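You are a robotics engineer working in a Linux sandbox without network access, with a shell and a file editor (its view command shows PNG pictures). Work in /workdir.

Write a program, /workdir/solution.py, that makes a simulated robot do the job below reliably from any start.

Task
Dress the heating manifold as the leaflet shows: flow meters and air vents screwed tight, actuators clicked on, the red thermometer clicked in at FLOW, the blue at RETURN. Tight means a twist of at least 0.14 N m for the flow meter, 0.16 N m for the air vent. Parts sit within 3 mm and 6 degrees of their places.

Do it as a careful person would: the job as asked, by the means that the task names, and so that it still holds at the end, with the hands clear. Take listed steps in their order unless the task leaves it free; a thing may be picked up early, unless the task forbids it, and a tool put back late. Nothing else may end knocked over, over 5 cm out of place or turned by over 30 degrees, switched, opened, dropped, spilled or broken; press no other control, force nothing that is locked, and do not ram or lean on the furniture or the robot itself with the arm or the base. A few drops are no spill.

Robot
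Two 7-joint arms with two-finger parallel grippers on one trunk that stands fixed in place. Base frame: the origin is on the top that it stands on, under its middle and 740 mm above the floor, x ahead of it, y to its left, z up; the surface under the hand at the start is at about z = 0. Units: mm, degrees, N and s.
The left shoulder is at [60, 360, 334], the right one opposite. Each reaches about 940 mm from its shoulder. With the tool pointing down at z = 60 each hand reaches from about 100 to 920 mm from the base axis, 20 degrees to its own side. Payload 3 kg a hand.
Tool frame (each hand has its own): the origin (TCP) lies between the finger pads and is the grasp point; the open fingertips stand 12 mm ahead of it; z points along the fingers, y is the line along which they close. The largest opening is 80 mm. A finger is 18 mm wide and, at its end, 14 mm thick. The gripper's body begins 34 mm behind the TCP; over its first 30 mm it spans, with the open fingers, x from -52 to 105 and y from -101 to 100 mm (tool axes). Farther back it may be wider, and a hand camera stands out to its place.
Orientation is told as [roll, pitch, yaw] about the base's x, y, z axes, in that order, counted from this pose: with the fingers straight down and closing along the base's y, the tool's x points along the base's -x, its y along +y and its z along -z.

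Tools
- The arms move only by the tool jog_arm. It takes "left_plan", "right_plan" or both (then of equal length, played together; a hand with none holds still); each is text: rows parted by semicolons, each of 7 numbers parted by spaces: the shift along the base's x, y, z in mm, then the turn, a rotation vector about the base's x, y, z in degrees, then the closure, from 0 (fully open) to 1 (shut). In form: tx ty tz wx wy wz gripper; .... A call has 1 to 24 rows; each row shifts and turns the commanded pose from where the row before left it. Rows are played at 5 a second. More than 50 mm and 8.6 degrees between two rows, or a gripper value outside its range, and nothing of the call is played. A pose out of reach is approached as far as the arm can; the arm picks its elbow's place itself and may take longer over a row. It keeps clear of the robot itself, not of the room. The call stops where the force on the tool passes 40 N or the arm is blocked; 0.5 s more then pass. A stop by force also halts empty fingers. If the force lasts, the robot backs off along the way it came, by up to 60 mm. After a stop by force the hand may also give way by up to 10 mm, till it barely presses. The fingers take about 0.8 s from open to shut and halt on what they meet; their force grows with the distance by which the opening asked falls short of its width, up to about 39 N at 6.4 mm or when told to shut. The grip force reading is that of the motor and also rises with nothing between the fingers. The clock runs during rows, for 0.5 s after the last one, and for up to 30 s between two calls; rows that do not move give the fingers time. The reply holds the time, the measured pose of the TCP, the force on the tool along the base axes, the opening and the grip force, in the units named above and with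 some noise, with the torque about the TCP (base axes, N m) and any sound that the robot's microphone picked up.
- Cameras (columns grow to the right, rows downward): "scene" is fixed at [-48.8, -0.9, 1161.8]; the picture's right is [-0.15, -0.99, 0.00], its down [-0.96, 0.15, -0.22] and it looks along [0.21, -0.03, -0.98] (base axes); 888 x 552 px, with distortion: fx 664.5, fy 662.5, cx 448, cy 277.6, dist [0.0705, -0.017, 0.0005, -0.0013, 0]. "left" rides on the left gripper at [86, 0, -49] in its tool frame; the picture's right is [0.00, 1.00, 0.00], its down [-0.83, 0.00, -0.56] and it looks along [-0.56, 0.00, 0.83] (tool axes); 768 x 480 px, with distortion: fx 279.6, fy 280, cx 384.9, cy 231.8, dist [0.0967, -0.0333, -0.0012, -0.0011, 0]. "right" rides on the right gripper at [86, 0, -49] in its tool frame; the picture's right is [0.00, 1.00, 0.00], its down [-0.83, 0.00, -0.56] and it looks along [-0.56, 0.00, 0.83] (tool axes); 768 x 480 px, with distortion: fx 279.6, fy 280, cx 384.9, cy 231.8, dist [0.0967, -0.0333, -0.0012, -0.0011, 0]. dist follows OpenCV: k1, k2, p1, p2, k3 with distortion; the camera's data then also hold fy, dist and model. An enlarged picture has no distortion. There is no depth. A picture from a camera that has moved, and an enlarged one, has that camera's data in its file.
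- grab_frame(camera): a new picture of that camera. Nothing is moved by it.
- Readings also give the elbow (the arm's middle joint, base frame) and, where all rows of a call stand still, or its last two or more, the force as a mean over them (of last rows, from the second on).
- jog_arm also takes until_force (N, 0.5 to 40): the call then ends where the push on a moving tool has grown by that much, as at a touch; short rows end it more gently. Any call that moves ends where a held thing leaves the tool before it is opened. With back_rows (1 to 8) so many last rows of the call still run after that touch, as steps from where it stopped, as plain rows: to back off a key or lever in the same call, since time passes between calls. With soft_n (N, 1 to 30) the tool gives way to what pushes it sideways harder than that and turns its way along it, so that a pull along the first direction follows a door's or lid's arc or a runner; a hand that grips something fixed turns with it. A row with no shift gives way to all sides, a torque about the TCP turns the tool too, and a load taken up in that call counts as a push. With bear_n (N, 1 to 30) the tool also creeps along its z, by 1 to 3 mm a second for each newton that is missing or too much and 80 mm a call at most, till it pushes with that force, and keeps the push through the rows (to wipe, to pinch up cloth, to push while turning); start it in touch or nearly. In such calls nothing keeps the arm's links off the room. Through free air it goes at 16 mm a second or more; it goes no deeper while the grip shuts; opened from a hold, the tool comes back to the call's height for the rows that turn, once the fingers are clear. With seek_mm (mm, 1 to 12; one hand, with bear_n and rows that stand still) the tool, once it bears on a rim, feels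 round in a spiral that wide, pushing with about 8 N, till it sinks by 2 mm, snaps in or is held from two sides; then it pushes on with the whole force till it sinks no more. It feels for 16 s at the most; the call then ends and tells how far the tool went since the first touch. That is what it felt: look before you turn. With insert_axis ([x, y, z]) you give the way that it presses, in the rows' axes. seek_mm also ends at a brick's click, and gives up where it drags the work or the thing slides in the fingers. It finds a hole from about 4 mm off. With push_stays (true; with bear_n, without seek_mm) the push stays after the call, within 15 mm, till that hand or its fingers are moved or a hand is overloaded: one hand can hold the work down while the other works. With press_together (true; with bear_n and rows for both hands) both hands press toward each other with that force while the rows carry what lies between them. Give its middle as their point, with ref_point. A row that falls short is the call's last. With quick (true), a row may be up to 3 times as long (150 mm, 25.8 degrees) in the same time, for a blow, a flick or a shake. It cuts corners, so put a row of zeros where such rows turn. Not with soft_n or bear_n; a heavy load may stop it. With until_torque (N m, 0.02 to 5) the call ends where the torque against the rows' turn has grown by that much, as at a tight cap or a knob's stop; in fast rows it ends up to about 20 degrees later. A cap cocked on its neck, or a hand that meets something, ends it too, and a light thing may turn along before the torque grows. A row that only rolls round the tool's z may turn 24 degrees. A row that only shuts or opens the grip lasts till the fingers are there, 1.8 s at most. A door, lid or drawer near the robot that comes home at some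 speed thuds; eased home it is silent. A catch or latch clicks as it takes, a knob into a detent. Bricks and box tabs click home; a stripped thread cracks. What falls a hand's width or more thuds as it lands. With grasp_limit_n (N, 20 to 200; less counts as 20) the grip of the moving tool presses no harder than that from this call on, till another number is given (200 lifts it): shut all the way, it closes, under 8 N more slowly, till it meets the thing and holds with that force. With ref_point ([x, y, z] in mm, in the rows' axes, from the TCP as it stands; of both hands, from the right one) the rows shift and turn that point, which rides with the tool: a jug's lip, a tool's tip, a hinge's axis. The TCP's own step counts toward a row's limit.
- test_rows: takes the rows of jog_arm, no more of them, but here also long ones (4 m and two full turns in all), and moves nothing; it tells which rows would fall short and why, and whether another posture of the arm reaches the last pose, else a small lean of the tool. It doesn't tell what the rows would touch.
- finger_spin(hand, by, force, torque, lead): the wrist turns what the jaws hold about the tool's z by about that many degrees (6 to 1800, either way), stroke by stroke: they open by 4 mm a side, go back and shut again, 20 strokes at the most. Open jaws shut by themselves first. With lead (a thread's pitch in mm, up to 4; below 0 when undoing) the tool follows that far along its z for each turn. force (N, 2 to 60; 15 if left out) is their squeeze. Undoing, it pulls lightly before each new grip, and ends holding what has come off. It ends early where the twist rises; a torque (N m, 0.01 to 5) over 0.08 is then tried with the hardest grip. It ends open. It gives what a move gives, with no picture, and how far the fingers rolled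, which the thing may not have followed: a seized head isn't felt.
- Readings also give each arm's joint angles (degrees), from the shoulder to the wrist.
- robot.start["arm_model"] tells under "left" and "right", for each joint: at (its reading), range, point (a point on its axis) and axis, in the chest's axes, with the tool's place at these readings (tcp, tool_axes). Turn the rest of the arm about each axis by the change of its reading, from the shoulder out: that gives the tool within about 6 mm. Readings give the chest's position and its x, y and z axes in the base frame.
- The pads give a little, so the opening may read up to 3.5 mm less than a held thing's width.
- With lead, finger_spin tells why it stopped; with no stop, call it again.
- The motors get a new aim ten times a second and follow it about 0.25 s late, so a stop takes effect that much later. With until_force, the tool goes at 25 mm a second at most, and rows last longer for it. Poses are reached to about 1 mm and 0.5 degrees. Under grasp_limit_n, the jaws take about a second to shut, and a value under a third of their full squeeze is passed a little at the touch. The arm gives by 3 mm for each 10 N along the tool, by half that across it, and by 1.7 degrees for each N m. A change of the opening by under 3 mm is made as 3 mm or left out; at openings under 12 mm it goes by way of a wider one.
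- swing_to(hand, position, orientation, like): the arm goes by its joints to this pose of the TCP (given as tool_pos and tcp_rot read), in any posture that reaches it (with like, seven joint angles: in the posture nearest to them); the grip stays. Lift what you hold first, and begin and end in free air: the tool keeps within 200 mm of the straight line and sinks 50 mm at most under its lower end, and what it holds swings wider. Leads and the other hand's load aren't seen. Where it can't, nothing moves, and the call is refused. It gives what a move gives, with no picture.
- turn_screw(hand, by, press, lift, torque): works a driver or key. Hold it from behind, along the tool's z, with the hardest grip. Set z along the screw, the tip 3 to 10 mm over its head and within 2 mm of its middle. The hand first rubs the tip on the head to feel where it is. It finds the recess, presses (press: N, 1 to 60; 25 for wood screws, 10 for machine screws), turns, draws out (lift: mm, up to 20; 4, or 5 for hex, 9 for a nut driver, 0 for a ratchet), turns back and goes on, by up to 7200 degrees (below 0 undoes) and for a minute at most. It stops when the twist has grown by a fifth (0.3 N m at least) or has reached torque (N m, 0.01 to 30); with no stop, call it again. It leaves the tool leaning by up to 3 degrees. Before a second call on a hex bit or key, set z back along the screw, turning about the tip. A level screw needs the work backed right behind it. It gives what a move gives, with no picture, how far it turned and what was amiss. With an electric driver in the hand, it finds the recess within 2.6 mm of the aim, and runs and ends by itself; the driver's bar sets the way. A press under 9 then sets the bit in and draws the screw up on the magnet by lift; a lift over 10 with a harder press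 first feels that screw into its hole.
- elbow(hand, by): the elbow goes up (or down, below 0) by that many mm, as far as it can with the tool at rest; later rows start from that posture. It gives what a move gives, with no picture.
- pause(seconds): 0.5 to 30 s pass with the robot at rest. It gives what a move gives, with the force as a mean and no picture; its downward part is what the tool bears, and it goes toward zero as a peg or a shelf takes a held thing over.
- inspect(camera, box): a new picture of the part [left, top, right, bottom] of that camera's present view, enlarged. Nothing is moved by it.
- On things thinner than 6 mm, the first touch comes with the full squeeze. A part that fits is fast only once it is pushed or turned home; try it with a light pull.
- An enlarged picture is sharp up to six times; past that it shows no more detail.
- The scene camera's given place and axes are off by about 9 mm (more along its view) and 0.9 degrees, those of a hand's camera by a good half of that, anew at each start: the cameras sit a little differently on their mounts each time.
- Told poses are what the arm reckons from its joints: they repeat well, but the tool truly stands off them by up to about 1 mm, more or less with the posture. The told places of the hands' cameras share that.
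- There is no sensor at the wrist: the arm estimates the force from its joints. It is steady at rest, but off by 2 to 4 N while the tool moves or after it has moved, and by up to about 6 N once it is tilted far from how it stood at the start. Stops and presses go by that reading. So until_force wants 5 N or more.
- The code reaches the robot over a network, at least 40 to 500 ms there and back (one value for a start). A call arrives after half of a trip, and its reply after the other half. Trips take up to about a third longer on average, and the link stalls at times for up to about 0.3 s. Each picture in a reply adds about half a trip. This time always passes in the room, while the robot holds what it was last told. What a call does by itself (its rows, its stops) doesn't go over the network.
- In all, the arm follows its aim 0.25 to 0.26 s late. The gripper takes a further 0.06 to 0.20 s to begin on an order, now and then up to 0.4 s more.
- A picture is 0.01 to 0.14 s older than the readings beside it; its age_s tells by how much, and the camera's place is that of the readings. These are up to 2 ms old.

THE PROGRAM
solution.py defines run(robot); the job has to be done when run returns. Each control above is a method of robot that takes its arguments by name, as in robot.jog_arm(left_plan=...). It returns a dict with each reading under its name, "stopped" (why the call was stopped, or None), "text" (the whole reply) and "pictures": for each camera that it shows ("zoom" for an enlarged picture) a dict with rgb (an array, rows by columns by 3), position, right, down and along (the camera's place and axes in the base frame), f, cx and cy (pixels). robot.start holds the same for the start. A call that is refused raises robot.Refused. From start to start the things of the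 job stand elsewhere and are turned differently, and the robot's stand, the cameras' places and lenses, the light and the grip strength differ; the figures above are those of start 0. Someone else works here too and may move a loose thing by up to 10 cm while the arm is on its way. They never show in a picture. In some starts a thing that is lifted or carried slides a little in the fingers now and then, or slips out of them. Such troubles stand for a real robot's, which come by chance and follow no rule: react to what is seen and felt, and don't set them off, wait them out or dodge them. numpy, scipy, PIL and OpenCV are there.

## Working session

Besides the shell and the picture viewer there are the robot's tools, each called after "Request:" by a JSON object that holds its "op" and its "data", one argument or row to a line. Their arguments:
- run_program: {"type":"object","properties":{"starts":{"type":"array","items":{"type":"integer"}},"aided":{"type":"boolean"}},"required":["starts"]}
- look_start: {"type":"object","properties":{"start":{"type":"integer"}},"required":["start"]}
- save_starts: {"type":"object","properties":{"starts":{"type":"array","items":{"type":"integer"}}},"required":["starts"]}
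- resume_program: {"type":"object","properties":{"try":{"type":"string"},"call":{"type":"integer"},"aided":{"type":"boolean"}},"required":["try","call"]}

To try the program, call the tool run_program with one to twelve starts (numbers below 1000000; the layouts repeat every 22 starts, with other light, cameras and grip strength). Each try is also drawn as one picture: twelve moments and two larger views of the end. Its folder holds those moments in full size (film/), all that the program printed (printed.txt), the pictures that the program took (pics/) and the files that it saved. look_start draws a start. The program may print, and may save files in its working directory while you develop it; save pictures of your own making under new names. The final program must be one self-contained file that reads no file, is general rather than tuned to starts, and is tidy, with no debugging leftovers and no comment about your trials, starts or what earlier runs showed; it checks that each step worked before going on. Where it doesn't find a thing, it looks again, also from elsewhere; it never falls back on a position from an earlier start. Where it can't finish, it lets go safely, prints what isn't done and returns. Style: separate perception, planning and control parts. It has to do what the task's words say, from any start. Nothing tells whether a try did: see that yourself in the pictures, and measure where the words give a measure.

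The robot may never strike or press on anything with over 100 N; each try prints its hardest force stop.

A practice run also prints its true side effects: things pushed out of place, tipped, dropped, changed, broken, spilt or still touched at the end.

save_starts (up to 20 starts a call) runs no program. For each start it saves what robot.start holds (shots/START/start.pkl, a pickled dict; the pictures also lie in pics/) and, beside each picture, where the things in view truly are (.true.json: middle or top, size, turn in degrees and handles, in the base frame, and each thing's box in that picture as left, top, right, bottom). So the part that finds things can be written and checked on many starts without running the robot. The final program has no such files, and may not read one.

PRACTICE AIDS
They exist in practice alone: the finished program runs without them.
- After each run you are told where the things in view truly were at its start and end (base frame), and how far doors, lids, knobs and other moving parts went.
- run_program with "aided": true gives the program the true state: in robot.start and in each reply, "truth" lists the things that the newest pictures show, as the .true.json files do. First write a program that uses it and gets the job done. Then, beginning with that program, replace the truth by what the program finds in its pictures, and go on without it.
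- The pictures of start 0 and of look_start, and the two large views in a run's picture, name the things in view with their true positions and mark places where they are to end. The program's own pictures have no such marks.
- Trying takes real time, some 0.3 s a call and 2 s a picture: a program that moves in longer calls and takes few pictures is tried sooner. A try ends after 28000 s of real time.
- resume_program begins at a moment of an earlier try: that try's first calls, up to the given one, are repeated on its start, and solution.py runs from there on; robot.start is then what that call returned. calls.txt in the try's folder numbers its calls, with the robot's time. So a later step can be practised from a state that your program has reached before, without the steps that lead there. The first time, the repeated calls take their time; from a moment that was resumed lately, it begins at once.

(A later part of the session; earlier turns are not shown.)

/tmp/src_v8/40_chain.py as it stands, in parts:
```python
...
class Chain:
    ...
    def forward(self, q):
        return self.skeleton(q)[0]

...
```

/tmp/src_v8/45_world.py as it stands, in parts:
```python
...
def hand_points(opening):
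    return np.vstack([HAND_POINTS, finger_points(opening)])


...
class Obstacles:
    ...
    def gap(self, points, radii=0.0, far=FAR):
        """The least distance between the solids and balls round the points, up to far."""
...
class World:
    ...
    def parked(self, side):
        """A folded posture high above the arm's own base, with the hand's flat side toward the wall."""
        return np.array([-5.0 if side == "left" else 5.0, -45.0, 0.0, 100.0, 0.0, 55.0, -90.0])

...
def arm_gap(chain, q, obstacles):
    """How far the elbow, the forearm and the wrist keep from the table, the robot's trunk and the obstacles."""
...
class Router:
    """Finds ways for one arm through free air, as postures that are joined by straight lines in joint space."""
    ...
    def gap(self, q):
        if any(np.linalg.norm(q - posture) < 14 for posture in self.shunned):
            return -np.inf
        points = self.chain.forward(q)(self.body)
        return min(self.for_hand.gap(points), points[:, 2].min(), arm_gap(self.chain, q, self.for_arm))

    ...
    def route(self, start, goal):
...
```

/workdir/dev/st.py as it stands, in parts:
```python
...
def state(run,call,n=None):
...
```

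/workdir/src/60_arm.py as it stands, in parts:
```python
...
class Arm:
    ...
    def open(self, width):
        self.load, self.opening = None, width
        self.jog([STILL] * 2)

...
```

```bash
cd /workdir && cat dev/st.py dev/t_route.py dev/log.py dev/t_job.py dev/mk.sh; cat src/80_job.py
```

```text
exec(open('/workdir/dev/off.py').read())
KN={k.name:k for k in KINDS}
def state(run,call,n=None):
    f=glob.glob(f'/workdir/runs/{run}*/state{call:04d}.pkl')[0] if call else sorted(glob.glob(f'/workdir/runs/{run}*/world.pkl'))[0]
    D=pickle.load(open(f,'rb')); s=start(int(run.split('start')[1])%22)
    w=World({h:Chain(s['arm_model'][h],Pose(s['chest position'],np.transpose(s['chest axes']))) for h in HANDS})
    w.manifold=Manifold(Pose(*D['manifold'])); w.leaflet=Pose(*D['leaflet']); w.surveyed=True; w.joints={h:w.parked(h) for h in HANDS}
    w.parts=[Part(KN[n],Pose(p,Q),s,x) for (n,p,Q),s,x in zip(D['parts'],D['seated'],D['perched'])]
    A=Agenda(w)
    for s,i in zip(A.seats,D.get('seats',[])): s.part=None if i is None else w.parts[i]
    return w,A
def cams_of(run,call):
    D=pickle.load(open(glob.glob(f'/workdir/runs/{run}*/state{call:04d}.pkl')[0],'rb')); C={}
    for h,e in D['cams'].items(): c=C[h]=Camera(); c.error=Pose(*e[:2]); c.table=e[2]
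    return C
def view_of(run,call,cam,w,opening=60):
    f=[f for f in glob.glob(f'/workdir/runs/{run}*/pics/*.png') if int(os.path.basename(f).split('_')[0])==call][0]
    return load(f,cam,w.furniture(),opening)
def view_of(run,call,cam,w,opening=60):
    d=glob.glob(f'/workdir/runs/{run}*')[0]
    calls=[int(l.split()[0]) for l in open(d+'/calls.txt') if l.split() and l.split()[-1] in('inspect','grab_frame')]
    fs=sorted((f for f in glob.glob(d+'/pics/*.png') if '/000_' not in f),key=lambda f:int(os.path.basename(f).split('_')[0]))
    return load(fs[calls.index(call)],cam,w.furniture(),opening)
def survey_views(run):
    """the calibrated pictures of a logged run's survey"""
    w,A=state(run,0); d=glob.glob(f'/workdir/runs/{run}*')[0]; D=pickle.load(open(d+'/world.pkl','rb')); C={}
    for h,e in D['cams'].items(): c=C[h]=Camera(); c.error=Pose(*e[:2]); c.table=e[2]
    last=int(re.search(r'\[(\d+)\] RECOUNT',open(d+'/log.txt').read())[1])
    n=sum(1 for l in open(d+'/calls.txt') if l.split() and l.split()[-1] in('inspect','grab_frame') and int(l.split()[0])<=last)
    fs=sorted((f for f in glob.glob(d+'/pics/*.png') if '/000_' not in f),key=lambda f:int(os.path.basename(f).split('_')[0]))[:n]
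    W=[load(f,C[f[:-4].split('_')[-1]],w.manifold.solids) for f in fs if f[:-4].split('_')[-1] in C]
    return w,W
def searches(run):
    """(call, world, views, middle, reach) of each recount after the survey of a logged run"""
    d=glob.glob(f'/workdir/runs/{run}*')[0]; L=open(d+'/log.txt').read().split('\n'); w0,W=survey_views(run); lf=find_leaflet(W,w0.manifold)
    calls=[(int(l.split()[0]),l.split()[-1]) for l in open(d+'/calls.txt') if l.split() and l.split()[-1] in('inspect','grab_frame')]
    fs=sorted((f for f in glob.glob(d+'/pics/*.png') if '/000_' not in f),key=lambda f:int(os.path.basename(f).split('_')[0]))
    wid={}; now={'l':80,'r':80}; rec=[]
    for l in L:
        m=re.match(r'\[(\d+)\] [ *] \w+ ([lr]) .* w ([\d.]+) q7',l)
        if m: now=dict(now); now[m[2]]=float(m[3]); wid[int(m[1])]=now
        if 'RECOUNT' in l: rec.append(int(l[1:l.index(']')]))
    states=sorted(int(f[-8:-4]) for f in glob.glob(d+'/state*.pkl'))
    for lo,hi in zip(rec,rec[1:]):
        st=max([s for s in states if s<hi] or [0]); w,_=state(run,st); w.leaflet=lf; C=cams_of(run,states[0]); V=[]
        for f,(c,k) in zip(fs,calls):
            if lo<c<=hi and k=='grab_frame' and (sd:=f[:-4].split('_')[-1]) in C: V.append(load(f,C[sd],w.furniture(),wid[max(x for x in wid if x<c)][sd[0]]))
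        yield hi,w,V
def run(robot):
    c,seats=resumed(robot); a=c.arms['right']; c.note_postures(); R=Router(c.world,'right',c.body(a)); print('start',a.joints.tolist(),a.width)
    stops=R.route(a.joints,c.world.parked('right'))
    for q in stops: print(q,a.chain.forward(q).p,a.chain.forward(q).axis,round(R.gap(q),1))
    for q in stops[:2]:
        try: a.swing(q)
        except Trouble as t: print(t)
        print('at',a.joints.tolist(),a.pose.p,a.pose.axis)

# ---------------- development only ----------------
import pickle,time,os,json
np.set_printoptions(precision=1,suppress=True,linewidth=200)
LOG=open('log.txt','w'); NC=[0]; STATE={}
def log(*a): print(f'[{NC[0]}]',*a,file=LOG,flush=True)
_call=Link.__call__
def spy(self,name,**k):
    NC[0]+=1
    try: r=_call(self,name,**k)
    except Trouble as e:
        NC[0]-=1; log('REFUSED',name,k.get('hand'),k.get('position'),k.get('like'),'from',self.readings.get(str(k.get('hand'))+'_joint angles')); raise
    if r.get('truth'): STATE['truth']=r['truth']
    opts={a:b for a,b in k.items() if a not in('left_plan','right_plan','position','orientation','like','hand','camera','box','insert_axis')}
    if 'time' in r:
        sd=k.get('hand') or ('left' if 'left_plan' in k else 'right')
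        notes=[l for l in r['text'].split('\n') if l.strip() and not l.startswith(('left_','right_','time','chest','truth','stops so far','head pan')) and 'joints allow' not in l]
        if opts or r.get('stopped') or notes or 1: log('*' if opts or notes else ' ',name,sd[0],opts or '','t=%.0f'%r['time'],np.array(r[sd+'_tool_pos']),'F',np.array(r[sd+'_wrist_force']),'w',r[sd+'_grip_width'],'q7',r[sd+'_joint angles'][6],'T',r[sd+'_torque'][2],' | '.join(notes)[:400])
    return r
Link.__call__=spy
def wrap(name,fmt):
    f=globals()[name]
    def g(*a,**k):
        r=f(*a,**k); log(' ',name,fmt(a,r)); STATE.setdefault('seen',[]).append((NC[0],name,a,r)); dump_seen(name,a,r); return r
    globals()[name]=g
def dump_seen(name,a,r):
    v=a[0][0] if isinstance(a[0],list) else a[0]; shape=a[1]; P=r[0] if isinstance(r,tuple) else a[2].shifted(r)
    im=(255*(v.rgb/255.)**.8).astype('u1').copy(); px,seen=v.look(shape.edges(P,v.pose.p,1.5)[0])
    for u in px[seen]: cv2.circle(im,(int(u[0]*16),int(u[1]*16)),22,(0,255,0),-1,cv2.LINE_AA,4)
    cv2.imwrite(f'o{NC[0]:04d}_{name[7:]}.jpg',im[::-1,::-1,::-1]); STATE['seen'].clear()
wrap('locate_resting',lambda a,r:f'{a[1].name} d={a[1].middle(r[0])-a[1].middle(a[2])} ang={angle_between(r[0].axis,a[2].axis):.1f} s={r[1]:.2f}')
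wrap('locate_held',lambda a,r:f'd={(a[1].middle(r[0])-a[1].middle(a[2]))@a[3].R} ang={turn_vector(turn_onto(a[2].axis,r[0].axis))@a[3].R} s={r[1]:.2f}')
wrap('locate_guide',lambda a,r:f'd={r}')
wrap('locate_fitted',lambda a,r:f'{a[1].name} d={r[0].p-a[2].p} ang={angle_between(r[0].axis,UP):.1f} s={r[1]:.2f}')
KN={k.name:k for k in KINDS}
def save_state(c,seats=()):
    w=c.world; P=lambda p:(p.p,p.R)
    pickle.dump(dict(manifold=P(w.manifold.pose),leaflet=P(w.leaflet),parts=[(p.kind.name,*P(p.pose)) for p in w.parts],seated=[p.seated for p in w.parts],perched=[p.perched for p in w.parts],
      seats=[w.parts.index(s.part) if s.part in w.parts else None for s in seats],
      cams={h:(a.camera.error.p,a.camera.error.R,a.camera.table,*P(a.manifold.pose)) for h,a in c.arms.items()}),open('world.pkl' if not os.path.exists('world.pkl') else f'state{NC[0]:04d}.pkl','wb'))
def resumed(robot):
    """a crew in the state named in dev/resume.json"""
    if 'arm_model' in robot.start and robot.start['time']==0: return None,None
    R=json.load(open('/workdir/dev/resume.json')); s0=pickle.load(open(f"/workdir/shots/{R['start']%22}/start.pkl",'rb')); D=pickle.load(open('/workdir/runs/'+R['state'],'rb'))
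    for k in ('arm_model','chest position','chest axes'): robot.start.setdefault(k,s0[k])
    robot.start['pictures']=s0['pictures'] if 'left' not in robot.start.get('pictures',{}) else robot.start['pictures']; NC[0]=R['call']
    c=Crew(robot); w=c.world; w.manifold=Manifold(Pose(*D['manifold'])); w.leaflet=Pose(*D['leaflet']); w.surveyed=True
    w.parts=[Part(KN[n],Pose(p,Q),s) for (n,p,Q),s in zip(D['parts'],D.get('seated',[False]*30))]
    for h,a in c.arms.items():
        e=D['cams'][h]; a.camera.error=Pose(*e[:2]); a.camera.table=e[2]; a.manifold=Manifold(Pose(*e[3:]))
    for p,x in zip(w.parts,D.get('perched',[])): p.perched=x
    seats=leaflet_steps(w.manifold)
    for s,i in zip(seats,D.get('seats',[])): s.part=None if i is None else w.parts[i]
    return c,seats
def truth_near(name,p):
    L=[t for t in STATE.get('truth',[]) if name in t['name']]
    return min(L,key=lambda t:np.linalg.norm(np.array(t['centre'][:2])-p[:2])) if L else None
_om=outline_match
def outline_match(*a):
    r=_om(*a); log('CALIB',round(r,2),a[0][0].camera.error.p); return r
import traceback
_carry=Job._carry_out
def carry(self,mv):
    save_state(self.crew,self.agenda.seats); g=mv.grip
    log('MOVE',mv.seat.name if mv.seat else mv.part.kind.name+(' ^' if mv.goal.axis[2]>.8 else ' ~'),mv.side,f'h{g.height:g} t{g.tilt:g} s{g.skew:g} r{g.roll:g}' if isinstance(g,Grip) else 'hook' if isinstance(g,Hook) else f'pinch{g.above}',mv.part.middle,f'tilt {angle_between(mv.part.pose.axis,UP):.0f}','->',mv.part.kind.middle(mv.goal),f'cost {mv.pick.cost:.1f} {mv.put.cost:.1f} cpu {time.process_time():.0f}')
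    _carry(self,mv)
Job._carry_out=carry
_T=Trouble.__init__
def _ti(self,*a): _T(self,*a); log('TROUBLE',*a)
Trouble.__init__=_ti
_rc=Crew._recount
def rc(self,*a,**k):
    old=list(self.world.parts); _rc(self,*a,**k)
    d=lambda p:(p.kind.name,p.middle.round().tolist(),round(angle_between(p.pose.axis,UP)))
    log('RECOUNT gone',[d(p) for p in old if p not in self.world.parts],'new',[d(p) for p in self.world.parts if p not in old] if old else len(self.world.parts),'missing',[k.name for k in self.world.missing()],f'cpu {time.process_time():.0f}')
Crew._recount=rc
if os.path.exists('/workdir/dev/hook.py'): exec(open('/workdir/dev/hook.py').read())
def run(robot):
    c,seats=resumed(robot); job=Job(robot)
    try:
        if c is None: job.work()
        else:
            job.crew,job.world=c,c.world; job.agenda=Agenda(c.world); job.agenda.seats=seats
            while job.agenda.todo: job._fill(job.agenda.todo[0])
    except Trouble as t: print('Giving up',t); log(traceback.format_exc())
    try: job.let_go(); job.withdraw()
    except Trouble as t: print('withdraw',t)
    job.report(); print('calls',NC[0],'t',job.crew.link.readings['time'],'cpu',round(time.process_time()))
#!/bin/bash
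# mk.sh tail.py : library parts plus a tail -> solution.py
cd /workdir; cat src/[0-8]*.py "$@" > solution.py; python3 -m py_compile solution.py
# ======================================================================================
# The job
# ======================================================================================


class Job:
    """Fills the seats one after the other."""

    MOVES_PER_SEAT = 30

    def __init__(self, robot):
        self.crew = Crew(robot)
        self.world, self.agenda, self.failed = self.crew.world, None, []

    def _carry_out(self, move):
        """Makes a move; a pose of the tool at which things go wrong again is avoided from then on."""
        handling = Handling(self.crew, move)
        try:
            handling.run()
        except Trouble as trouble:
            print(f"Trying again: {trouble}.")
            tool = handling.stop.tool
            repeats = sum(np.linalg.norm(tool.p - place) < 15 for place in self.failed)
            if angle := max(trouble.angle, 12 * repeats if repeats > 1 else 0):
                self.world.barred[move.side].append((tool, angle))
            self.failed.append(tool.p)
            self._recover(handling)
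            if handling.kind in self.world.missing():
                self.crew.search_everywhere()
        if move.part.seated:
            move.seat.part = move.part

    @staticmethod
    def _recover(handling):
        for _ in range(2):
            try:
                return handling.recover()
            except Trouble as trouble:
                print(f"Trying again: {trouble}.")
        return handling.recover()

    def _fill(self, seat):
        searches = 0
        for _ in range(self.MOVES_PER_SEAT):
            if move := self.agenda.next_move():
                self._carry_out(move)
                if seat.part:
                    return
            elif searches < 3:
                searches += 1
                self.world.barred, self.failed, self.crew.doubted = {side: [] for side in HANDS}, [], []
                self.crew.search_everywhere()
            else:
                raise Trouble(f"there is no {seat.kind.name} that the arms can get at")
        raise Trouble(f"the {seat.name} could not be fitted")

    def work(self):
        self.crew.survey()
        self.agenda = Agenda(self.world)
        while self.agenda.todo:
            self._fill(self.agenda.todo[0])

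    def let_go(self):
        for arm in self.crew.arms.values():
            if arm.load:
                arm.set_down()

    def withdraw(self):
        for arm in self.crew.arms.values():
            self.crew.park(arm)

    def report(self):
        left = [seat.name for seat in self.agenda.todo] if self.agenda else ["everything"]
        print(f"Not done: {', '.join(left)}." if left else "The manifold is dressed.")


def run(robot):
    job = Job(robot)
    for step in (job.work, job.let_go, job.withdraw):
        try:
            step()
        except Trouble as trouble:
            print(f"Giving up: {trouble}.")
    job.report()
```

```bash
cd /workdir && export OMP_NUM_THREADS=1 OPENBLAS_NUM_THREADS=1 && cat > /tmp/r1.py <<'E'
exec(open('/workdir/dev/st.py').read())
w,A=state('060_start74',195)
q0=np.array([135.3,54.7,-88.6,137.9,65.4,63.8,118.9])
body=hand_points(30)
R=Router(w,'right',body)
def parts(q):
    pts=R.chain.forward(q)(body)
    return np.round([R.for_hand.gap(pts), pts[:,2].min(), arm_gap(R.chain,q,R.for_arm)],1)
print(parts(q0))
st=R.route(q0,w.parked('right'))
for q in st: print(q.round(1),parts(q),R.chain.forward(q).p.round())
for t in np.linspace(0,1,9): 
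    q=q0+(st[0]-q0)*t; print(round(t,2),parts(q),R.chain.forward(q).p.round())
E
python3 /tmp/r1.py; cat dev/off.py | head -30
```

```text
[ 35.  156.8 -50.9]
[108.6  29.7 -66.  137.8  56.3  60.2  79.3] [-0.3 82.3 21.5] [354. -43. 105.]
[ 81.9   4.7 -43.4 137.7  47.2  56.5  39.7] [ 55.9 176.5  60. ] [367.  -9. 194.]
[ 31.1 -42.8  -0.4 137.5  29.9  49.6 -35.5] [ 60.  537.5  60. ] [403. -99. 570.]
[ 27.7 -17.1 -15.4 122.7  21.1  69.3 -39.8] [ 60.  425.9  60. ] [ 525. -202.  448.]
[ 23.8 -28.9 -11.4 102.5   2.5  54.  -61. ] [ 60.  723.4  60. ] [ 541. -280.  775.]
[  5. -45.   0. 100.   0.  55. -90.] [ 60.  832.2  60. ] [ 385. -331.  916.]
0.0 [ 35.  156.8 -50.9] [375. -16. 169.]
0.12 [ 19.3 139.  -50.3] [376. -26. 153.]
0.25 [  9.3 123.4 -45.2] [374. -33. 139.]
0.38 [ 13.4 110.3 -36.6] [372. -39. 127.]
0.5 [ 14.1  99.6 -27.8] [368. -44. 118.]
0.62 [ 12.4  91.4 -19.4] [364. -46. 111.]
0.75 [ 9.2 85.6 -7.8] [361. -46. 107.]
0.88 [ 5.4 82.5  6. ] [357. -45. 105.]
1.0 [-0.3 82.3 21.5] [354. -43. 105.]
"""offline helpers"""
import glob,json,os,pickle,time,sys
from PIL import Image
exec(''.join(open(f).read() for f in sorted(glob.glob(os.environ.get('SRC','/workdir/src')+'/[0-8]*.py'))))
np.set_printoptions(precision=2,suppress=True,linewidth=170)
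def pic(f):
    j=json.load(open(f[:-4]+'.json')); j['rgb']=np.array(Image.open(f).convert('RGB')); return j
def load(f,cam,screens=(),opening=80):
    v=View(pic(f),cam); tool=v.told*HAND_CAMERA.inverse(); v.name=os.path.basename(f)
    v.screens=[s.moved(tool) for s in fingers(opening)+HAND[:1]]+STAND+list(screens); return v
def draw(v,bodies,solids=(),gamma=.8,up=1):
    im=(255*(v.rgb/255.)**gamma).astype('u1'); im=cv2.resize(im,None,fx=up,fy=up,interpolation=cv2.INTER_CUBIC)
    def dots(P,col):
        px,seen=v.look(P)
        for u in (px[seen]+.5)*up-.5: cv2.circle(im,(int(u[0]*16),int(u[1]*16)),10,col,-1,cv2.LINE_AA,4)
    for shape,pose in bodies: dots(shape.edges(pose,v.pose.p,max(1,3/up/v.scale(pose.p)))[0],(0,255,0))
    for s in solids:
        P=s.surface(4); L=np.abs(s.pose.local(P))/s.half
        dots(P[(((L>.999).sum(1)>=2) if not s.cylinder else (L[:,2]>.999)&(np.hypot(L[:,0],L[:,1])>.99))&(P[:,2]>-1)],(255,0,255))
    return im
def mont(ims,cols,scale=1,out='/workdir/v/m.png',rot=True):
    ims=[cv2.resize(i[::-1,::-1] if rot else i,None,fx=scale,fy=scale,interpolation=cv2.INTER_AREA) for i in ims]; h=max(i.shape[0] for i in ims); w=max(i.shape[1] for i in ims)
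    M=np.zeros((h*-(-len(ims)//cols),w*cols,3),'u1')
    for k,i in enumerate(ims): M[k//cols*h:k//cols*h+i.shape[0],k%cols*w:k%cols*w+i.shape[1]]=i
    Image.fromarray(M).save(out)
def start(n): return pickle.load(open(f'/workdir/shots/{n}/start.pkl','rb'))
class Fake:
    """kinematic stand-in for the robot"""
    class Refused(Exception): pass
    def __init__(s,n):
```

```bash
cd /workdir && cat src/50_plan.py
```

```text
@dataclass(frozen=True)
class Grip:
    """Fingers across a part: its width between them, the height on its axis where they meet it, how far they lean
    from the axis (the camera goes toward the top) and how far ahead of the TCP the axis passes.
    On a lying part they may come down skewed about the vertical, to swing it into line as they shut, or rolled
    about its axis. On the table the part is let go with its axis at the tilt of release."""

    width: float
    height: float
    tilt: float = 0.0
    ahead: float = 0.0
    release: float = 0.0
    skew: float = 0.0
    roll: float = 0.0
    risk: float = 0.0

    @cached_property
    def held(self):
        """The part's pose in the tool's frame."""
        R = turn(self.tilt * EY) @ TOOL_DOWN
        return Pose(self.height * UP - self.ahead * R[:, 2], R).inverse()

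    @property
    def straddle(self):
        """The opening at which the fingers first touch the part."""
        skew = np.radians(abs(self.skew))
        return self.width / np.cos(skew) + 18 * np.tan(skew)

    @property
    def cost(self):
        """Besides its own risk, a grip is less sure if it is skewed, slanted or shallow."""
        slant = abs(np.sin(np.radians(2 * self.tilt))) / 4
        return self.risk + (abs(self.skew) + abs(self.roll)) / 50 + slant + ramp(self.ahead, 6, 12)

    def taking(self, kind, pose, pitch=10):
        """The poses of the tool in which it may take a part."""
        if abs(pose.axis[2]) > 0.95:
            spins = () if self.skew or self.roll else range(0, 360, pitch)
        else:
            side = unit(np.cross(pose.axis, UP))
            pose = Pose(pose.p, np.column_stack([np.cross(side, pose.axis), side, pose.axis]))
            spins = (self.roll, self.roll + 180)
        tools = [pose * Pose(np.zeros(3), turn(spin * UP)) * self.held.inverse() for spin in spins]
        return [tool.turned(turn(self.skew * UP), tool.p) for tool in tools]

    def leaving(self, kind, taken, spot, heading):
        """The part's pose as it is let go at a spot, and the poses of the tool that have it there."""
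        goal = kind.resting(spot, heading, self.release)
        return goal, replace(self, skew=0.0, roll=0.0).taking(kind, goal, 20)


@dataclass(frozen=True)
class Pinch:
    """Fingers that close along a part that lies at a tilt, from its length down to a width, with the TCP ahead of
    the part's middle, above it and to its side. A leaning thermometer rises onto its rim between them."""

    width: float
    length: float
    release: float
    along: float
    above: float
    aside: float
    skew: float
    roll: float
    risk: float

    @property
    def straddle(self):
        return self.length + (abs(self.skew) + abs(self.roll)) / 3

    @property
    def cost(self):
        return self.risk + abs(self.aside) / 20 + abs(self.skew) / 50 + abs(self.roll) / 30

    def taking(self, kind, pose):
        if abs(angle_between(pose.axis, UP) - self.release) > 15:
            return []
        heading = heading_of(pose.axis)
        tcp = kind.middle(pose) + turn(heading * UP) @ [self.along, self.aside, self.above]
        return [Pose(tcp, turn((heading + side + self.skew) * UP) @ turn(lean * EY) @ turn(self.roll * EX) @ TOOL_DOWN)
                for side, lean in grid([90, -90], [*span(30, 6), 38, 46, 55])]

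    def leaving(self, kind, taken, spot, heading):
        goal = kind.resting(spot, heading, self.release)
        return goal, [tool for tool in self.taking(kind, goal) if np.allclose(
            turn(-heading * UP) @ tool.R, turn(-heading_of(taken[0].axis) * UP) @ taken[1].R, atol=0.01)]


class Hook:
    """The tip of the lower one of two wide open fingers, set into a standing ring or collar to draw it over the table."""

    straddle, cost = 78, 0.0

    @cached_property
    def sets(self):
        """Poses of the tool, from the middle of the part's top, in which the tip goes well into the bore."""
        tips, tools = np.vstack([solid.surface(1) for solid in fingers(80)[::4]]), []
        for pitch, roll in grid((-30, -20, 0, 20, 35, 48), (-32, -20, -8, 8, 20, 32)):
            R = turn(pitch * EY) @ turn(roll * EX) @ TOOL_DOWN
            points = np.float32(tips @ R.T)
            for rim in points[:, 2].min() + np.arange(8, 4, -0.5):
                middle, radius = cv2.minEnclosingCircle(points[points[:, 2] < rim, :2])
                if radius < 11.2:
                    tools.append(Pose(-np.r_[middle, rim], R))
                    break
        return tools

    def taking(self, kind, pose):
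        if kind not in (RING, COLLAR) or pose.axis[2] < 0.95:
            return []
        return [Pose(pose.at(kind.height), turn(yaw * UP)) * tool for yaw in range(0, 360, 8) for tool in self.sets]


def ground_room(lean, above, roll=0.0, width=0.0):
    """How far to draw a leaning hand back from a point so that it stays clear of the ground below that point."""
    lean, roll = np.radians(np.abs([lean, roll]))
    lowest = max(12 + 9 * np.tan(lean) + (width / 2 + 18) * np.tan(roll), 52 * np.tan(lean) - 45)
    return max(0.0, lowest - (above - 1.6) / np.cos(lean) / np.cos(roll))


def upright_grips(width, height, ground=0.0):
    """Grips on a standing part. The flattest ones reach in closest to the arms' bases, and are never held low."""
    places = [(tilt, height, 0.0) for tilt in (0, 15, -15, 25, -25, 35, 45)]
    places += [(55, max(height, 16.3), 0.0), (55, max(height, 14.3), 0.8)]
    return [Grip(width, at, tilt, ground_room(tilt, at - ground), risk=risk) for tilt, at, risk in places]


def either_way(*values):
    return (0, *values, *-np.array(values))


def lying_grips(kind, width, height, tilts, release, lying=None, skews=(), rolls=(), risk=0.0):
    """Grips on a part that rests at a tilt, its usual one unless another is given."""
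    rests = [kind.tilts[0] if lying is None else lying, release]
    above = [kind.resting(np.zeros(3), 0, rest).at(height)[2] for rest in rests]
    return [Grip(width, height, tilt, max(ground_room(rests[0] - abs(tilt), above[0], roll, width),
                                          ground_room(rests[1] - abs(tilt), above[1])), release, skew, roll, risk)
            for skew, roll, tilt in grid(either_way(*skews), either_way(*rolls), tilts)]


def cross_grips(kind, places, skews, rolls):
    """Grips with which a lying part is moved as it lies, at some places given by width, height and risk."""
    tilts = (90, -90, 70, -70, 110, -110, 130, -50, 145, -35)
    grips = [grip for width, height, risk in places
             for grip in lying_grips(kind, width, height, tilts, kind.tilts[0], None, skews, rolls, risk)]
    return [grip for grip in grips if grip.ahead < 13 and grip.straddle < 77]


def pinches(width, length, release, heights, along=0.0, asides=(), skews=(12,), rolls=(), risk=0.8):
    return [Pinch(width, length, release, along, *place, risk)
            for place in grid(heights, either_way(*asides), either_way(*skews), either_way(*rolls))]


# Grips with which a part can be fitted, put on its foot elsewhere, and laid down elsewhere; the best come first.
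FITTING = {METER: [Grip(16, 44)], VENT: [Grip(32, 37)], COLLAR: [Grip(34, 20)], RING: [Grip(33, 14)],
           ACTUATOR: [Grip(41, 38)], **{kind: upright_grips(40, 28, 18.4) + [Grip(40, 25, 60, 3)] for kind in DIALS}}
STANDING = {METER: upright_grips(16, 44) + lying_grips(METER, 16, 42, (72, 77, 67), 0),
            VENT: upright_grips(32, 35) + lying_grips(VENT, 32, 34, (63, 55, 70), 0, rolls=(15,)),
            ACTUATOR: upright_grips(41, 36) + lying_grips(ACTUATOR, 41, 35, (63, 55, 70), 0, rolls=(15,)),
            COLLAR: upright_grips(34, 12) + lying_grips(COLLAR, 34, 8, (75, 65), 32, rolls=(15,)),
            RING: upright_grips(33, 9.5) + lying_grips(RING, 33, 5.5, (75, 65), 32, rolls=(15,)),
            RED_DIAL: [], BLUE_DIAL: []}
SHIFTING = {METER: cross_grips(METER, [(16, 36, 0), (16, 46, 0), (24, 11, 0), (24, 4, 0.6)], (20, 40, 55), (12,))
            + pinches(54, 58, 96.7, (4, 9), asides=(5,), skews=(12, 24), rolls=(12,)),
            VENT: cross_grips(VENT, [(32, 28, 0), (32, 38, 0.4), (32, 19, 0.4), (27, 6, 0.8)], (20, 40), (12, 24))
            + pinches(54, 56, 90, (2, 9), asides=(6,), skews=(12, 24), rolls=(12,)),
            ACTUATOR: cross_grips(ACTUATOR, [(41, 26, 0), (41, 16, 0.3), (41, 36, 0.3), (41, 7, 0.7), (41, 43, 0.7)],
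                                  (20, 35), (12, 24))
            + pinches(34, 56, 90, (-6,), asides=(6, 12), skews=(12, 24), rolls=(12,))
            + pinches(34, 56, 90, (0, 5), asides=(6, 12), skews=(12, 24), rolls=(12,), risk=1.5)
            + lying_grips(ACTUATOR, 41, 16, (143, 150), 95, lying=180)
            + lying_grips(ACTUATOR, 41, 16, (180, 160, 200), 180, lying=180, risk=1.5),
            COLLAR: cross_grips(COLLAR, [(34, 8, 0)], (), (15,)) + pinches(16, 20, 90, (5, 18)),
            RING: cross_grips(RING, [(33, 5.5, 0)], (), (15,)) + pinches(11, 16, 90, (5, 18)),
            **{kind: lying_grips(kind, 40, 25, (48, -48, 30, -30, 70, -70), 48.4)
               + pinches(14, 70, 48.4, (24.5,), along=22) + pinches(14, 70, 48.4, (27,), along=22, risk=1.4)
               + pinches(14, 22, 90, (18,), along=9)
               + lying_grips(kind, 40, 25, (155,), 100, lying=180) for kind in DIALS}}


@dataclass(eq=False)
class Seat:
    """Where a part ends, and the shape and pose of what it goes over or into there."""

    name: str
    kind: Kind
    pose: Pose
    guide: Lathe
    base: Pose
    part: Part = None

    @property
    def mouth(self):
        """How far above its place the part meets the guide."""
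        return self.base.at(self.guide.height)[2] - self.pose.p[2]

    @property
    def drop(self):
        """How far above its place the part is let go: a flow meter is longer than the fingers."""
        return 5.0 if self.kind is COLLAR else 0.0


def leaflet_steps(manifold):
    """All seats, in the leaflet's order."""
    bars = {"FLOW": manifold.FLOW, "RETURN": manifold.RETURN}

    def row(kind, guide, bar):
        bases = [manifold.on_bar(bars[bar], y) for y in manifold.CIRCUITS]
        return [Seat(f"{kind.name} {i}", kind, base, guide, base) for i, base in enumerate(bases, 1)]

    def end(kind, guide, bar, y, height):
        return Seat(f"{kind.name} at {bar}", kind, manifold.on_bar(bars[bar], y, height), guide,
                    manifold.on_bar(bars[bar], y))

    return [*row(METER, manifold.METER_STUD, "FLOW"),
            *(end(VENT, manifold.VENT_STUD, bar, manifold.VENT_END, 0.0) for bar in bars),
            *row(COLLAR, METER, "FLOW"),
            *(end(kind, manifold.WELL, bar, manifold.WELL_END, 1.6) for kind, bar in zip((RED_DIAL, BLUE_DIAL), bars)),
            *row(RING, manifold.VALVE, "RETURN"), *row(ACTUATOR, RING, "RETURN")]


@dataclass
class Stop:
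    """A pose of the tool that is reached straight down from a posture above it, with the jaws at an opening."""

    tool: Pose
    rise: float
    joints: np.ndarray
    opening: float
    cost: float

    @property
    def hover(self):
        return self.tool.shifted(self.rise * UP)


@dataclass
class Move:
    """One part is taken up and brought to a goal, where it is let go: its seat, or a better place on the table."""

    side: str
    part: Part
    grip: Grip | Pinch | Hook
    pick: Stop
    goal: Pose
    put: Stop
    seat: Seat = None

    @property
    def held(self):
        return self.put.tool.inverse() * self.goal

    @property
    def strain(self):
        """How hard the part is to take."""
        return self.pick.cost + self.grip.cost

    @property
    def cost(self):
        return self.strain + self.put.cost


class Reach:
    """The stops that one arm has among some solids, with the other arm parked."""

    RISE = 65.0

    def __init__(self, world, side, solids):
        self.side, self.chain, self.barred = side, world.chains[side], world.barred[side]
        self.for_arm, self.for_hand = world.obstacles(side, solids, parked=True)
        self.headroom = cache(world.headroom)

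    def _clearance(self, points, rise):
        """The gap that points keep beside things on their way down; negative if they touch something at its end."""
        if points[:, 2].min() < 1 or self.for_hand.gap(points, far=1) < 1:
            return -1.0
        return self.for_hand.gap(np.vstack([points + up * UP for up in (6, rise / 2, rise)]), far=14)

    def room(self, tool, width, rise=RISE):
        """The gap that the hand keeps on its way down, and the widest play of its jaws; None if it touches."""
        if tool.axis[2] > -0.25 or any(tool.is_near(barred, 15, angle) for barred, angle in self.barred):
            return None
        body = self._clearance(tool(HAND_POINTS), rise)
        for play in (14, 8, 5, 2):
            if width + play <= 80 and body > play / 3:
                room = min(body, self._clearance(tool(finger_points(round(width + play))), rise))
                if room > play / 3:
                    return room, play
        return None

    def _stop(self, tool, opening, rise, cost):
        low = self.chain.solve(tool)
        high = None if low is None else self.chain.solve(tool.shifted(rise * UP), low)
        if high is None or np.abs(high - low).max() > 35:
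            return None
        gap = min(arm_gap(self.chain, q, self.for_arm) for q in (low, high))
        awkward = max(self.chain.awkwardness(q) for q in (low, high))
        if gap < 10 or awkward > 3:
            return None
        return Stop(tool, rise, high, opening, cost + awkward + ramp(gap, 35, 10) / 2 + abs(low[6] + 45) / 600)

    def stop(self, tools, width, rise=RISE):
        """The easiest stop at one of some poses of the tool, round something of a width; None if there is none."""
        best, stride = None, len(tools) // 18 + 1
        for batch in (tools[i::stride] for i in range(stride)):
            if best and best.cost < 0.4:
                break
            free = [(ramp(room[0], 14, 2) + 4 / room[1] - 0.3, width + room[1], tool)
                    for tool in batch if (room := self.room(tool, width, rise))]
            for cost, opening, tool in sorted(free, key=lambda entry: entry[0]):
                if best and best.cost < cost + 0.15:
                    break
                stop = self._stop(tool, opening, rise, cost)
                if stop and (best is None or stop.cost < best.cost):
                    best = stop
        return best

    def narrowness(self, tool, way):
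        """Grows as the body of the hand passes close to something on a straight way from a pose."""
        hand = np.vstack([tool(HAND_POINTS) + share * way for share in np.linspace(0, 1, 12)])
        return 3 * ramp(self.for_hand.gap(hand, far=8), 8, 1)

    def take(self, grip, kind, pose):
        """The easiest stop at which a grip takes a part from a pose."""
        if np.linalg.norm((pose.p - self.chain.shoulder)[:2]) > 920:
            return None
        return self.stop(grip.taking(kind, pose), grip.straddle, np.clip(self.headroom(kind, pose), 20, self.RISE))

    def free_spots(self, near):
        """Places on the table with room round them, those near a point and in easy reach first."""
        spots = grid(np.arange(180, 620, 50), np.arange(-550, 551, 50), [0])
        room = np.min([solid.distance(spots + 12 * UP) for solid in self.for_hand.solids]
                      + [np.linalg.norm((spots - tool.p)[:, :2], axis=1) for tool, _ in self.barred], 0)
        reach = np.linalg.norm((spots - self.chain.shoulder)[:, :2], axis=1)
        cost = np.linalg.norm(spots - near, axis=1) / 400 + np.abs(reach - 440) / 150 + 2 * ramp(room, 130, 55)
        order = np.argsort(cost)
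        return [tuple(spot) for spot in spots[order][room[order] > 55]]


class Planner:
    """Chooses the next move toward filling a seat: fit a part, else stand one up, else shift one into the open.
    If the seat's turn has not come yet, the seats before it count as filled by then."""

    def __init__(self, world, seat, before=()):
        self.world, self.seat = world, seat
        coming = [solid for earlier in before for solid in Part(earlier.kind, earlier.pose).solids]
        gone = [part for kind in {earlier.kind for earlier in before} - {seat.kind} for part in world.loose(kind)]
        self.now = cache(lambda side, part: Reach(world, side, world.things([part])))
        self.then = cache(lambda side, part: Reach(world, side, world.things([part, *gone]) + coming))
        self.has_spot = cache(lambda side, part, grip: any(self._puts(side, part, grip, (part.pose, None))))
        self.seating, self.handy = cache(self.seating), cache(self.handy)

    def seating(self, side, part, grip):
        """The stop at which an arm has a part over the seat; to screw it on, the hand needs room to roll both ways."""
        seat, reach = self.seat, self.then(side, part)
        tools = grip.taking(seat.kind, seat.pose.shifted(seat.drop * UP), 4)
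        if seat.kind in SCREWED:
            free = np.array([bool(reach.room(tool, grip.width)) for tool in tools])
            tools = list(itertools.compress(tools, np.all([np.roll(free, by) for by in range(-5, 6)], 0)))
        return reach.stop(tools, grip.width, seat.mouth - seat.drop + 48)

    def least_seating_cost(self, part):
        least = np.inf
        for grip, side in itertools.product(FITTING[part.kind], HANDS):
            if least > 0.8 and (put := self.seating(side, part, grip)):
                least = min(least, put.cost)
        return least

    def fits(self, part, pose):
        """Ways to fit a part from a pose; more slanted grips are tried only while none is easy."""
        moves = []
        for grip in FITTING[part.kind]:
            for side in HANDS:
                pick = self.then(side, part).take(grip, part.kind, pose)
                if pick and (put := self.seating(side, part, grip)):
                    moves.append(Move(side, part, grip, pick, self.seat.pose.shifted(self.seat.drop * UP), put, self.seat))
            if any(move.cost < 1.2 for move in moves):
                break
        return moves

    def picks(self, grips, part, pose, reach):
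        """The easiest ways to take a part up with one of some grips, a few for each arm."""
        ways = []
        for side in HANDS:
            found = []
            for grip in sorted(grips, key=lambda grip: grip.cost):
                if sum(strain < grip.cost + 0.2 for strain, *_ in found) >= 3:
                    break
                if pick := reach(side, part).take(grip, part.kind, pose):
                    found.append((pick.cost + grip.cost, side, grip, pick))
            ways += sorted(found, key=lambda entry: entry[0])[:3]
        return sorted(ways, key=lambda entry: entry[0])

    def handy(self, part, spot, heading, tilt):
        """Whether a part that rests at a spot is easy to fit from there, or to turn further toward its foot."""
        pose = part.kind.resting(spot, heading, tilt)
        limit = self.least_seating_cost(part) + 1.2
        if any(move.pick.cost < 1 and move.put.cost < limit for move in self.fits(part, pose)):
            return True
        onward = [grip for grip in (SHIFTING if tilt == 180 else STANDING)[part.kind] if grip.release < tilt]
        return any(pick.cost < 1 and self.has_spot(side, part, grip)
                   for _, side, grip, pick in self.picks(onward, part, pose, self.then))

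    def _puts(self, side, part, grip, taken):
        """The poses at handy spots in which an arm can let a part go, each with its stop.
        Taken holds the poses of the part and of the tool as it is picked up."""
        reach, tilt = self.now(side, part), part.kind.settled(grip.release)
        headings = range(0, 360, 45) if grip.release % 180 else (0,)
        for spot, heading in itertools.product(reach.free_spots(taken[0].p)[:20 if tilt % 180 else 50], headings):
            goal, tools = grip.leaving(part.kind, taken, spot, heading)
            put = reach.stop(tools, grip.straddle)
            if put and put.cost < 1.6 and self.handy(part, spot, heading if tilt else 0, tilt):
                yield goal, put

    def _relocations(self, grips, part, pose):
        """Ways to bring a part to a handy spot with the easiest of some grips that will do."""
        moves = []
        for _, side, grip, pick in self.picks(grips, part, pose, self.now):
            for goal, put in itertools.islice(self._puts(side, part, grip, (pose, pick.tool)), 5):
                moves.append(Move(side, part, grip, pick, goal, put))
                if put.cost < 0.7:
                    break
            if moves:
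                break
        return moves

    def stands(self, part, pose):
        return self._relocations(STANDING[part.kind], part, pose)

    def shifts(self, part, pose):
        return self._relocations(SHIFTING[part.kind], part, pose)

    def _better_places(self, part):
        """Short, free shifts over the table after which a part is easy to take, the best first."""
        things, body, found = Obstacles(self.world.things([part])), load_points(part.kind, part.pose.shifted(UP)), []
        for length, heading in grid((35, 60, 90), range(0, 360, 30)):
            shift = length * direction(heading)
            if things.gap(np.vstack([body + share * shift for share in (0.25, 0.5, 0.75, 1)]), far=1) > 0:
                found.append((self.strain(part, part.pose.shifted(shift), 0.6) + length / 200, shift))
        return [shift for strain, shift in sorted(found, key=lambda entry: entry[0]) if strain < 2.1]

    def drag(self, part):
        """The easiest way to draw a part to a better place; None if there is none."""
        hook, picks, moves = Hook(), [], []
        for side, tool in itertools.product(HANDS, hook.taking(part.kind, part.pose)):
            if pick := self.now(side, part).stop([tool], hook.straddle):
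                picks.append((pick.cost + self.now(side, part).narrowness(tool, pick.rise * UP), side, pick))
        for shift in self._better_places(part) if picks else ():
            for cost, side, pick in sorted(picks, key=lambda entry: entry[0])[:16]:
                reach = self.now(side, part)
                halfway, put = (reach.stop([pick.tool.shifted(share * shift)], hook.straddle) for share in (0.5, 1))
                if halfway and put:
                    moves.append((cost + put.cost + reach.narrowness(pick.tool, shift),
                                  Move(side, part, hook, pick, part.pose.shifted(shift), put)))
            if len(moves) > 30:
                break
        return min(moves, key=lambda entry: entry[0])[1] if moves else None

    def next_move(self, parts, fitting=True):
        """The easiest move of one of the parts in a grip. One that has to be followed by others counts as harder."""
        found, unavoidable = [], self.least_seating_cost(parts[0])
        if np.isinf(unavoidable):
            return None
        for more, ways in ((-unavoidable, self.fits), (1.6, self.stands), (3.6, self.shifts))[not fitting:]:
            if any(extra + move.cost < more + 0.8 for extra, move in found):
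                break
            found += [(more, move) for part in parts for move in ways(part, part.pose)]
        return min(found, key=lambda entry: entry[0] + entry[1].cost)[1] if found else None

    def strain(self, part, pose, enough):
        """How hard a part will be to take from a pose when the seat's turn has come; less than enough is not sought."""
        least, kind = np.inf, part.kind
        for grip, side in itertools.product(FITTING[kind] + STANDING[kind] + SHIFTING[kind], HANDS):
            if least > max(enough, grip.cost):
                pick = self.then(side, part).take(grip, kind, pose)
                least = min(least, pick.cost + grip.cost) if pick else least
        return least


class Agenda:
    """Decides which part is moved next."""

    def __init__(self, world):
        self.world, self.seats = world, leaflet_steps(world.manifold)
        self.lasting, self.cleared = [], []

    @property
    def todo(self):
        return [seat for seat in self.seats if not seat.part]

    def _planner_for(self, kind):
        """A planner for the time at which the last part of a kind is fitted."""
        todo = self.todo
        last = max(i for i, seat in enumerate(todo) if seat.kind is kind)
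        return Planner(self.world, todo[last], todo[:last])

    def _unblocking(self, part):
        """A move for a loose neighbour of a part: the nearest of those that have been cleared away least often."""
        apart = {other: np.linalg.norm(other.middle - part.middle)
                 for other in self.world.parts if not other.seated and other is not part}
        for other in sorted(apart, key=lambda other: (self.cleared.count(other), apart[other])):
            if apart[other] < 200 and (move := self._planner_for(other.kind).next_move([other], fitting=False)):
                self.cleared.append(other)
                return move
        return None

    def _freeing(self, part):
        """A move toward freeing a part that no grip gets at: if it is not its neighbours' fault, it is dragged."""
        alone = copy.copy(self.world)
        alone.parts = [other for other in self.world.parts if other.seated or other is part]
        if Planner(alone, self.todo[0]).strain(part, part.pose, 2.5) <= 2.5 and (move := self._unblocking(part)):
            return move
        return self._planner_for(part.kind).drag(part) or self._unblocking(part)

    def _rescue(self):
        """A move for a part near the manifold that the parts still to be fitted would shut in."""
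        for part in self.world.parts:
            near = min(solid.distance(part.middle[None])[0] for solid in self.world.manifold.bars) < 130
            if near and not part.seated and part.pose not in self.lasting:
                planner = self._planner_for(part.kind)
                if planner.strain(part, part.pose, 1.6) <= 1.6:
                    self.lasting.append(part.pose)
                elif move := planner.next_move([part], fitting=False) or self._freeing(part):
                    return move
        return None

    def next_move(self):
        """The next move toward filling the first empty seat; None if there is none."""
        seat = self.todo[0]
        planner, parts = Planner(self.world, seat), self.world.loose(seat.kind)
        if perched := [part for part in parts if part.perched]:
            return planner.next_move(perched)
        if move := self._rescue() or (parts and planner.next_move(parts)):
            return move
        return next((move for part in parts if (move := self._freeing(part))), None)
```

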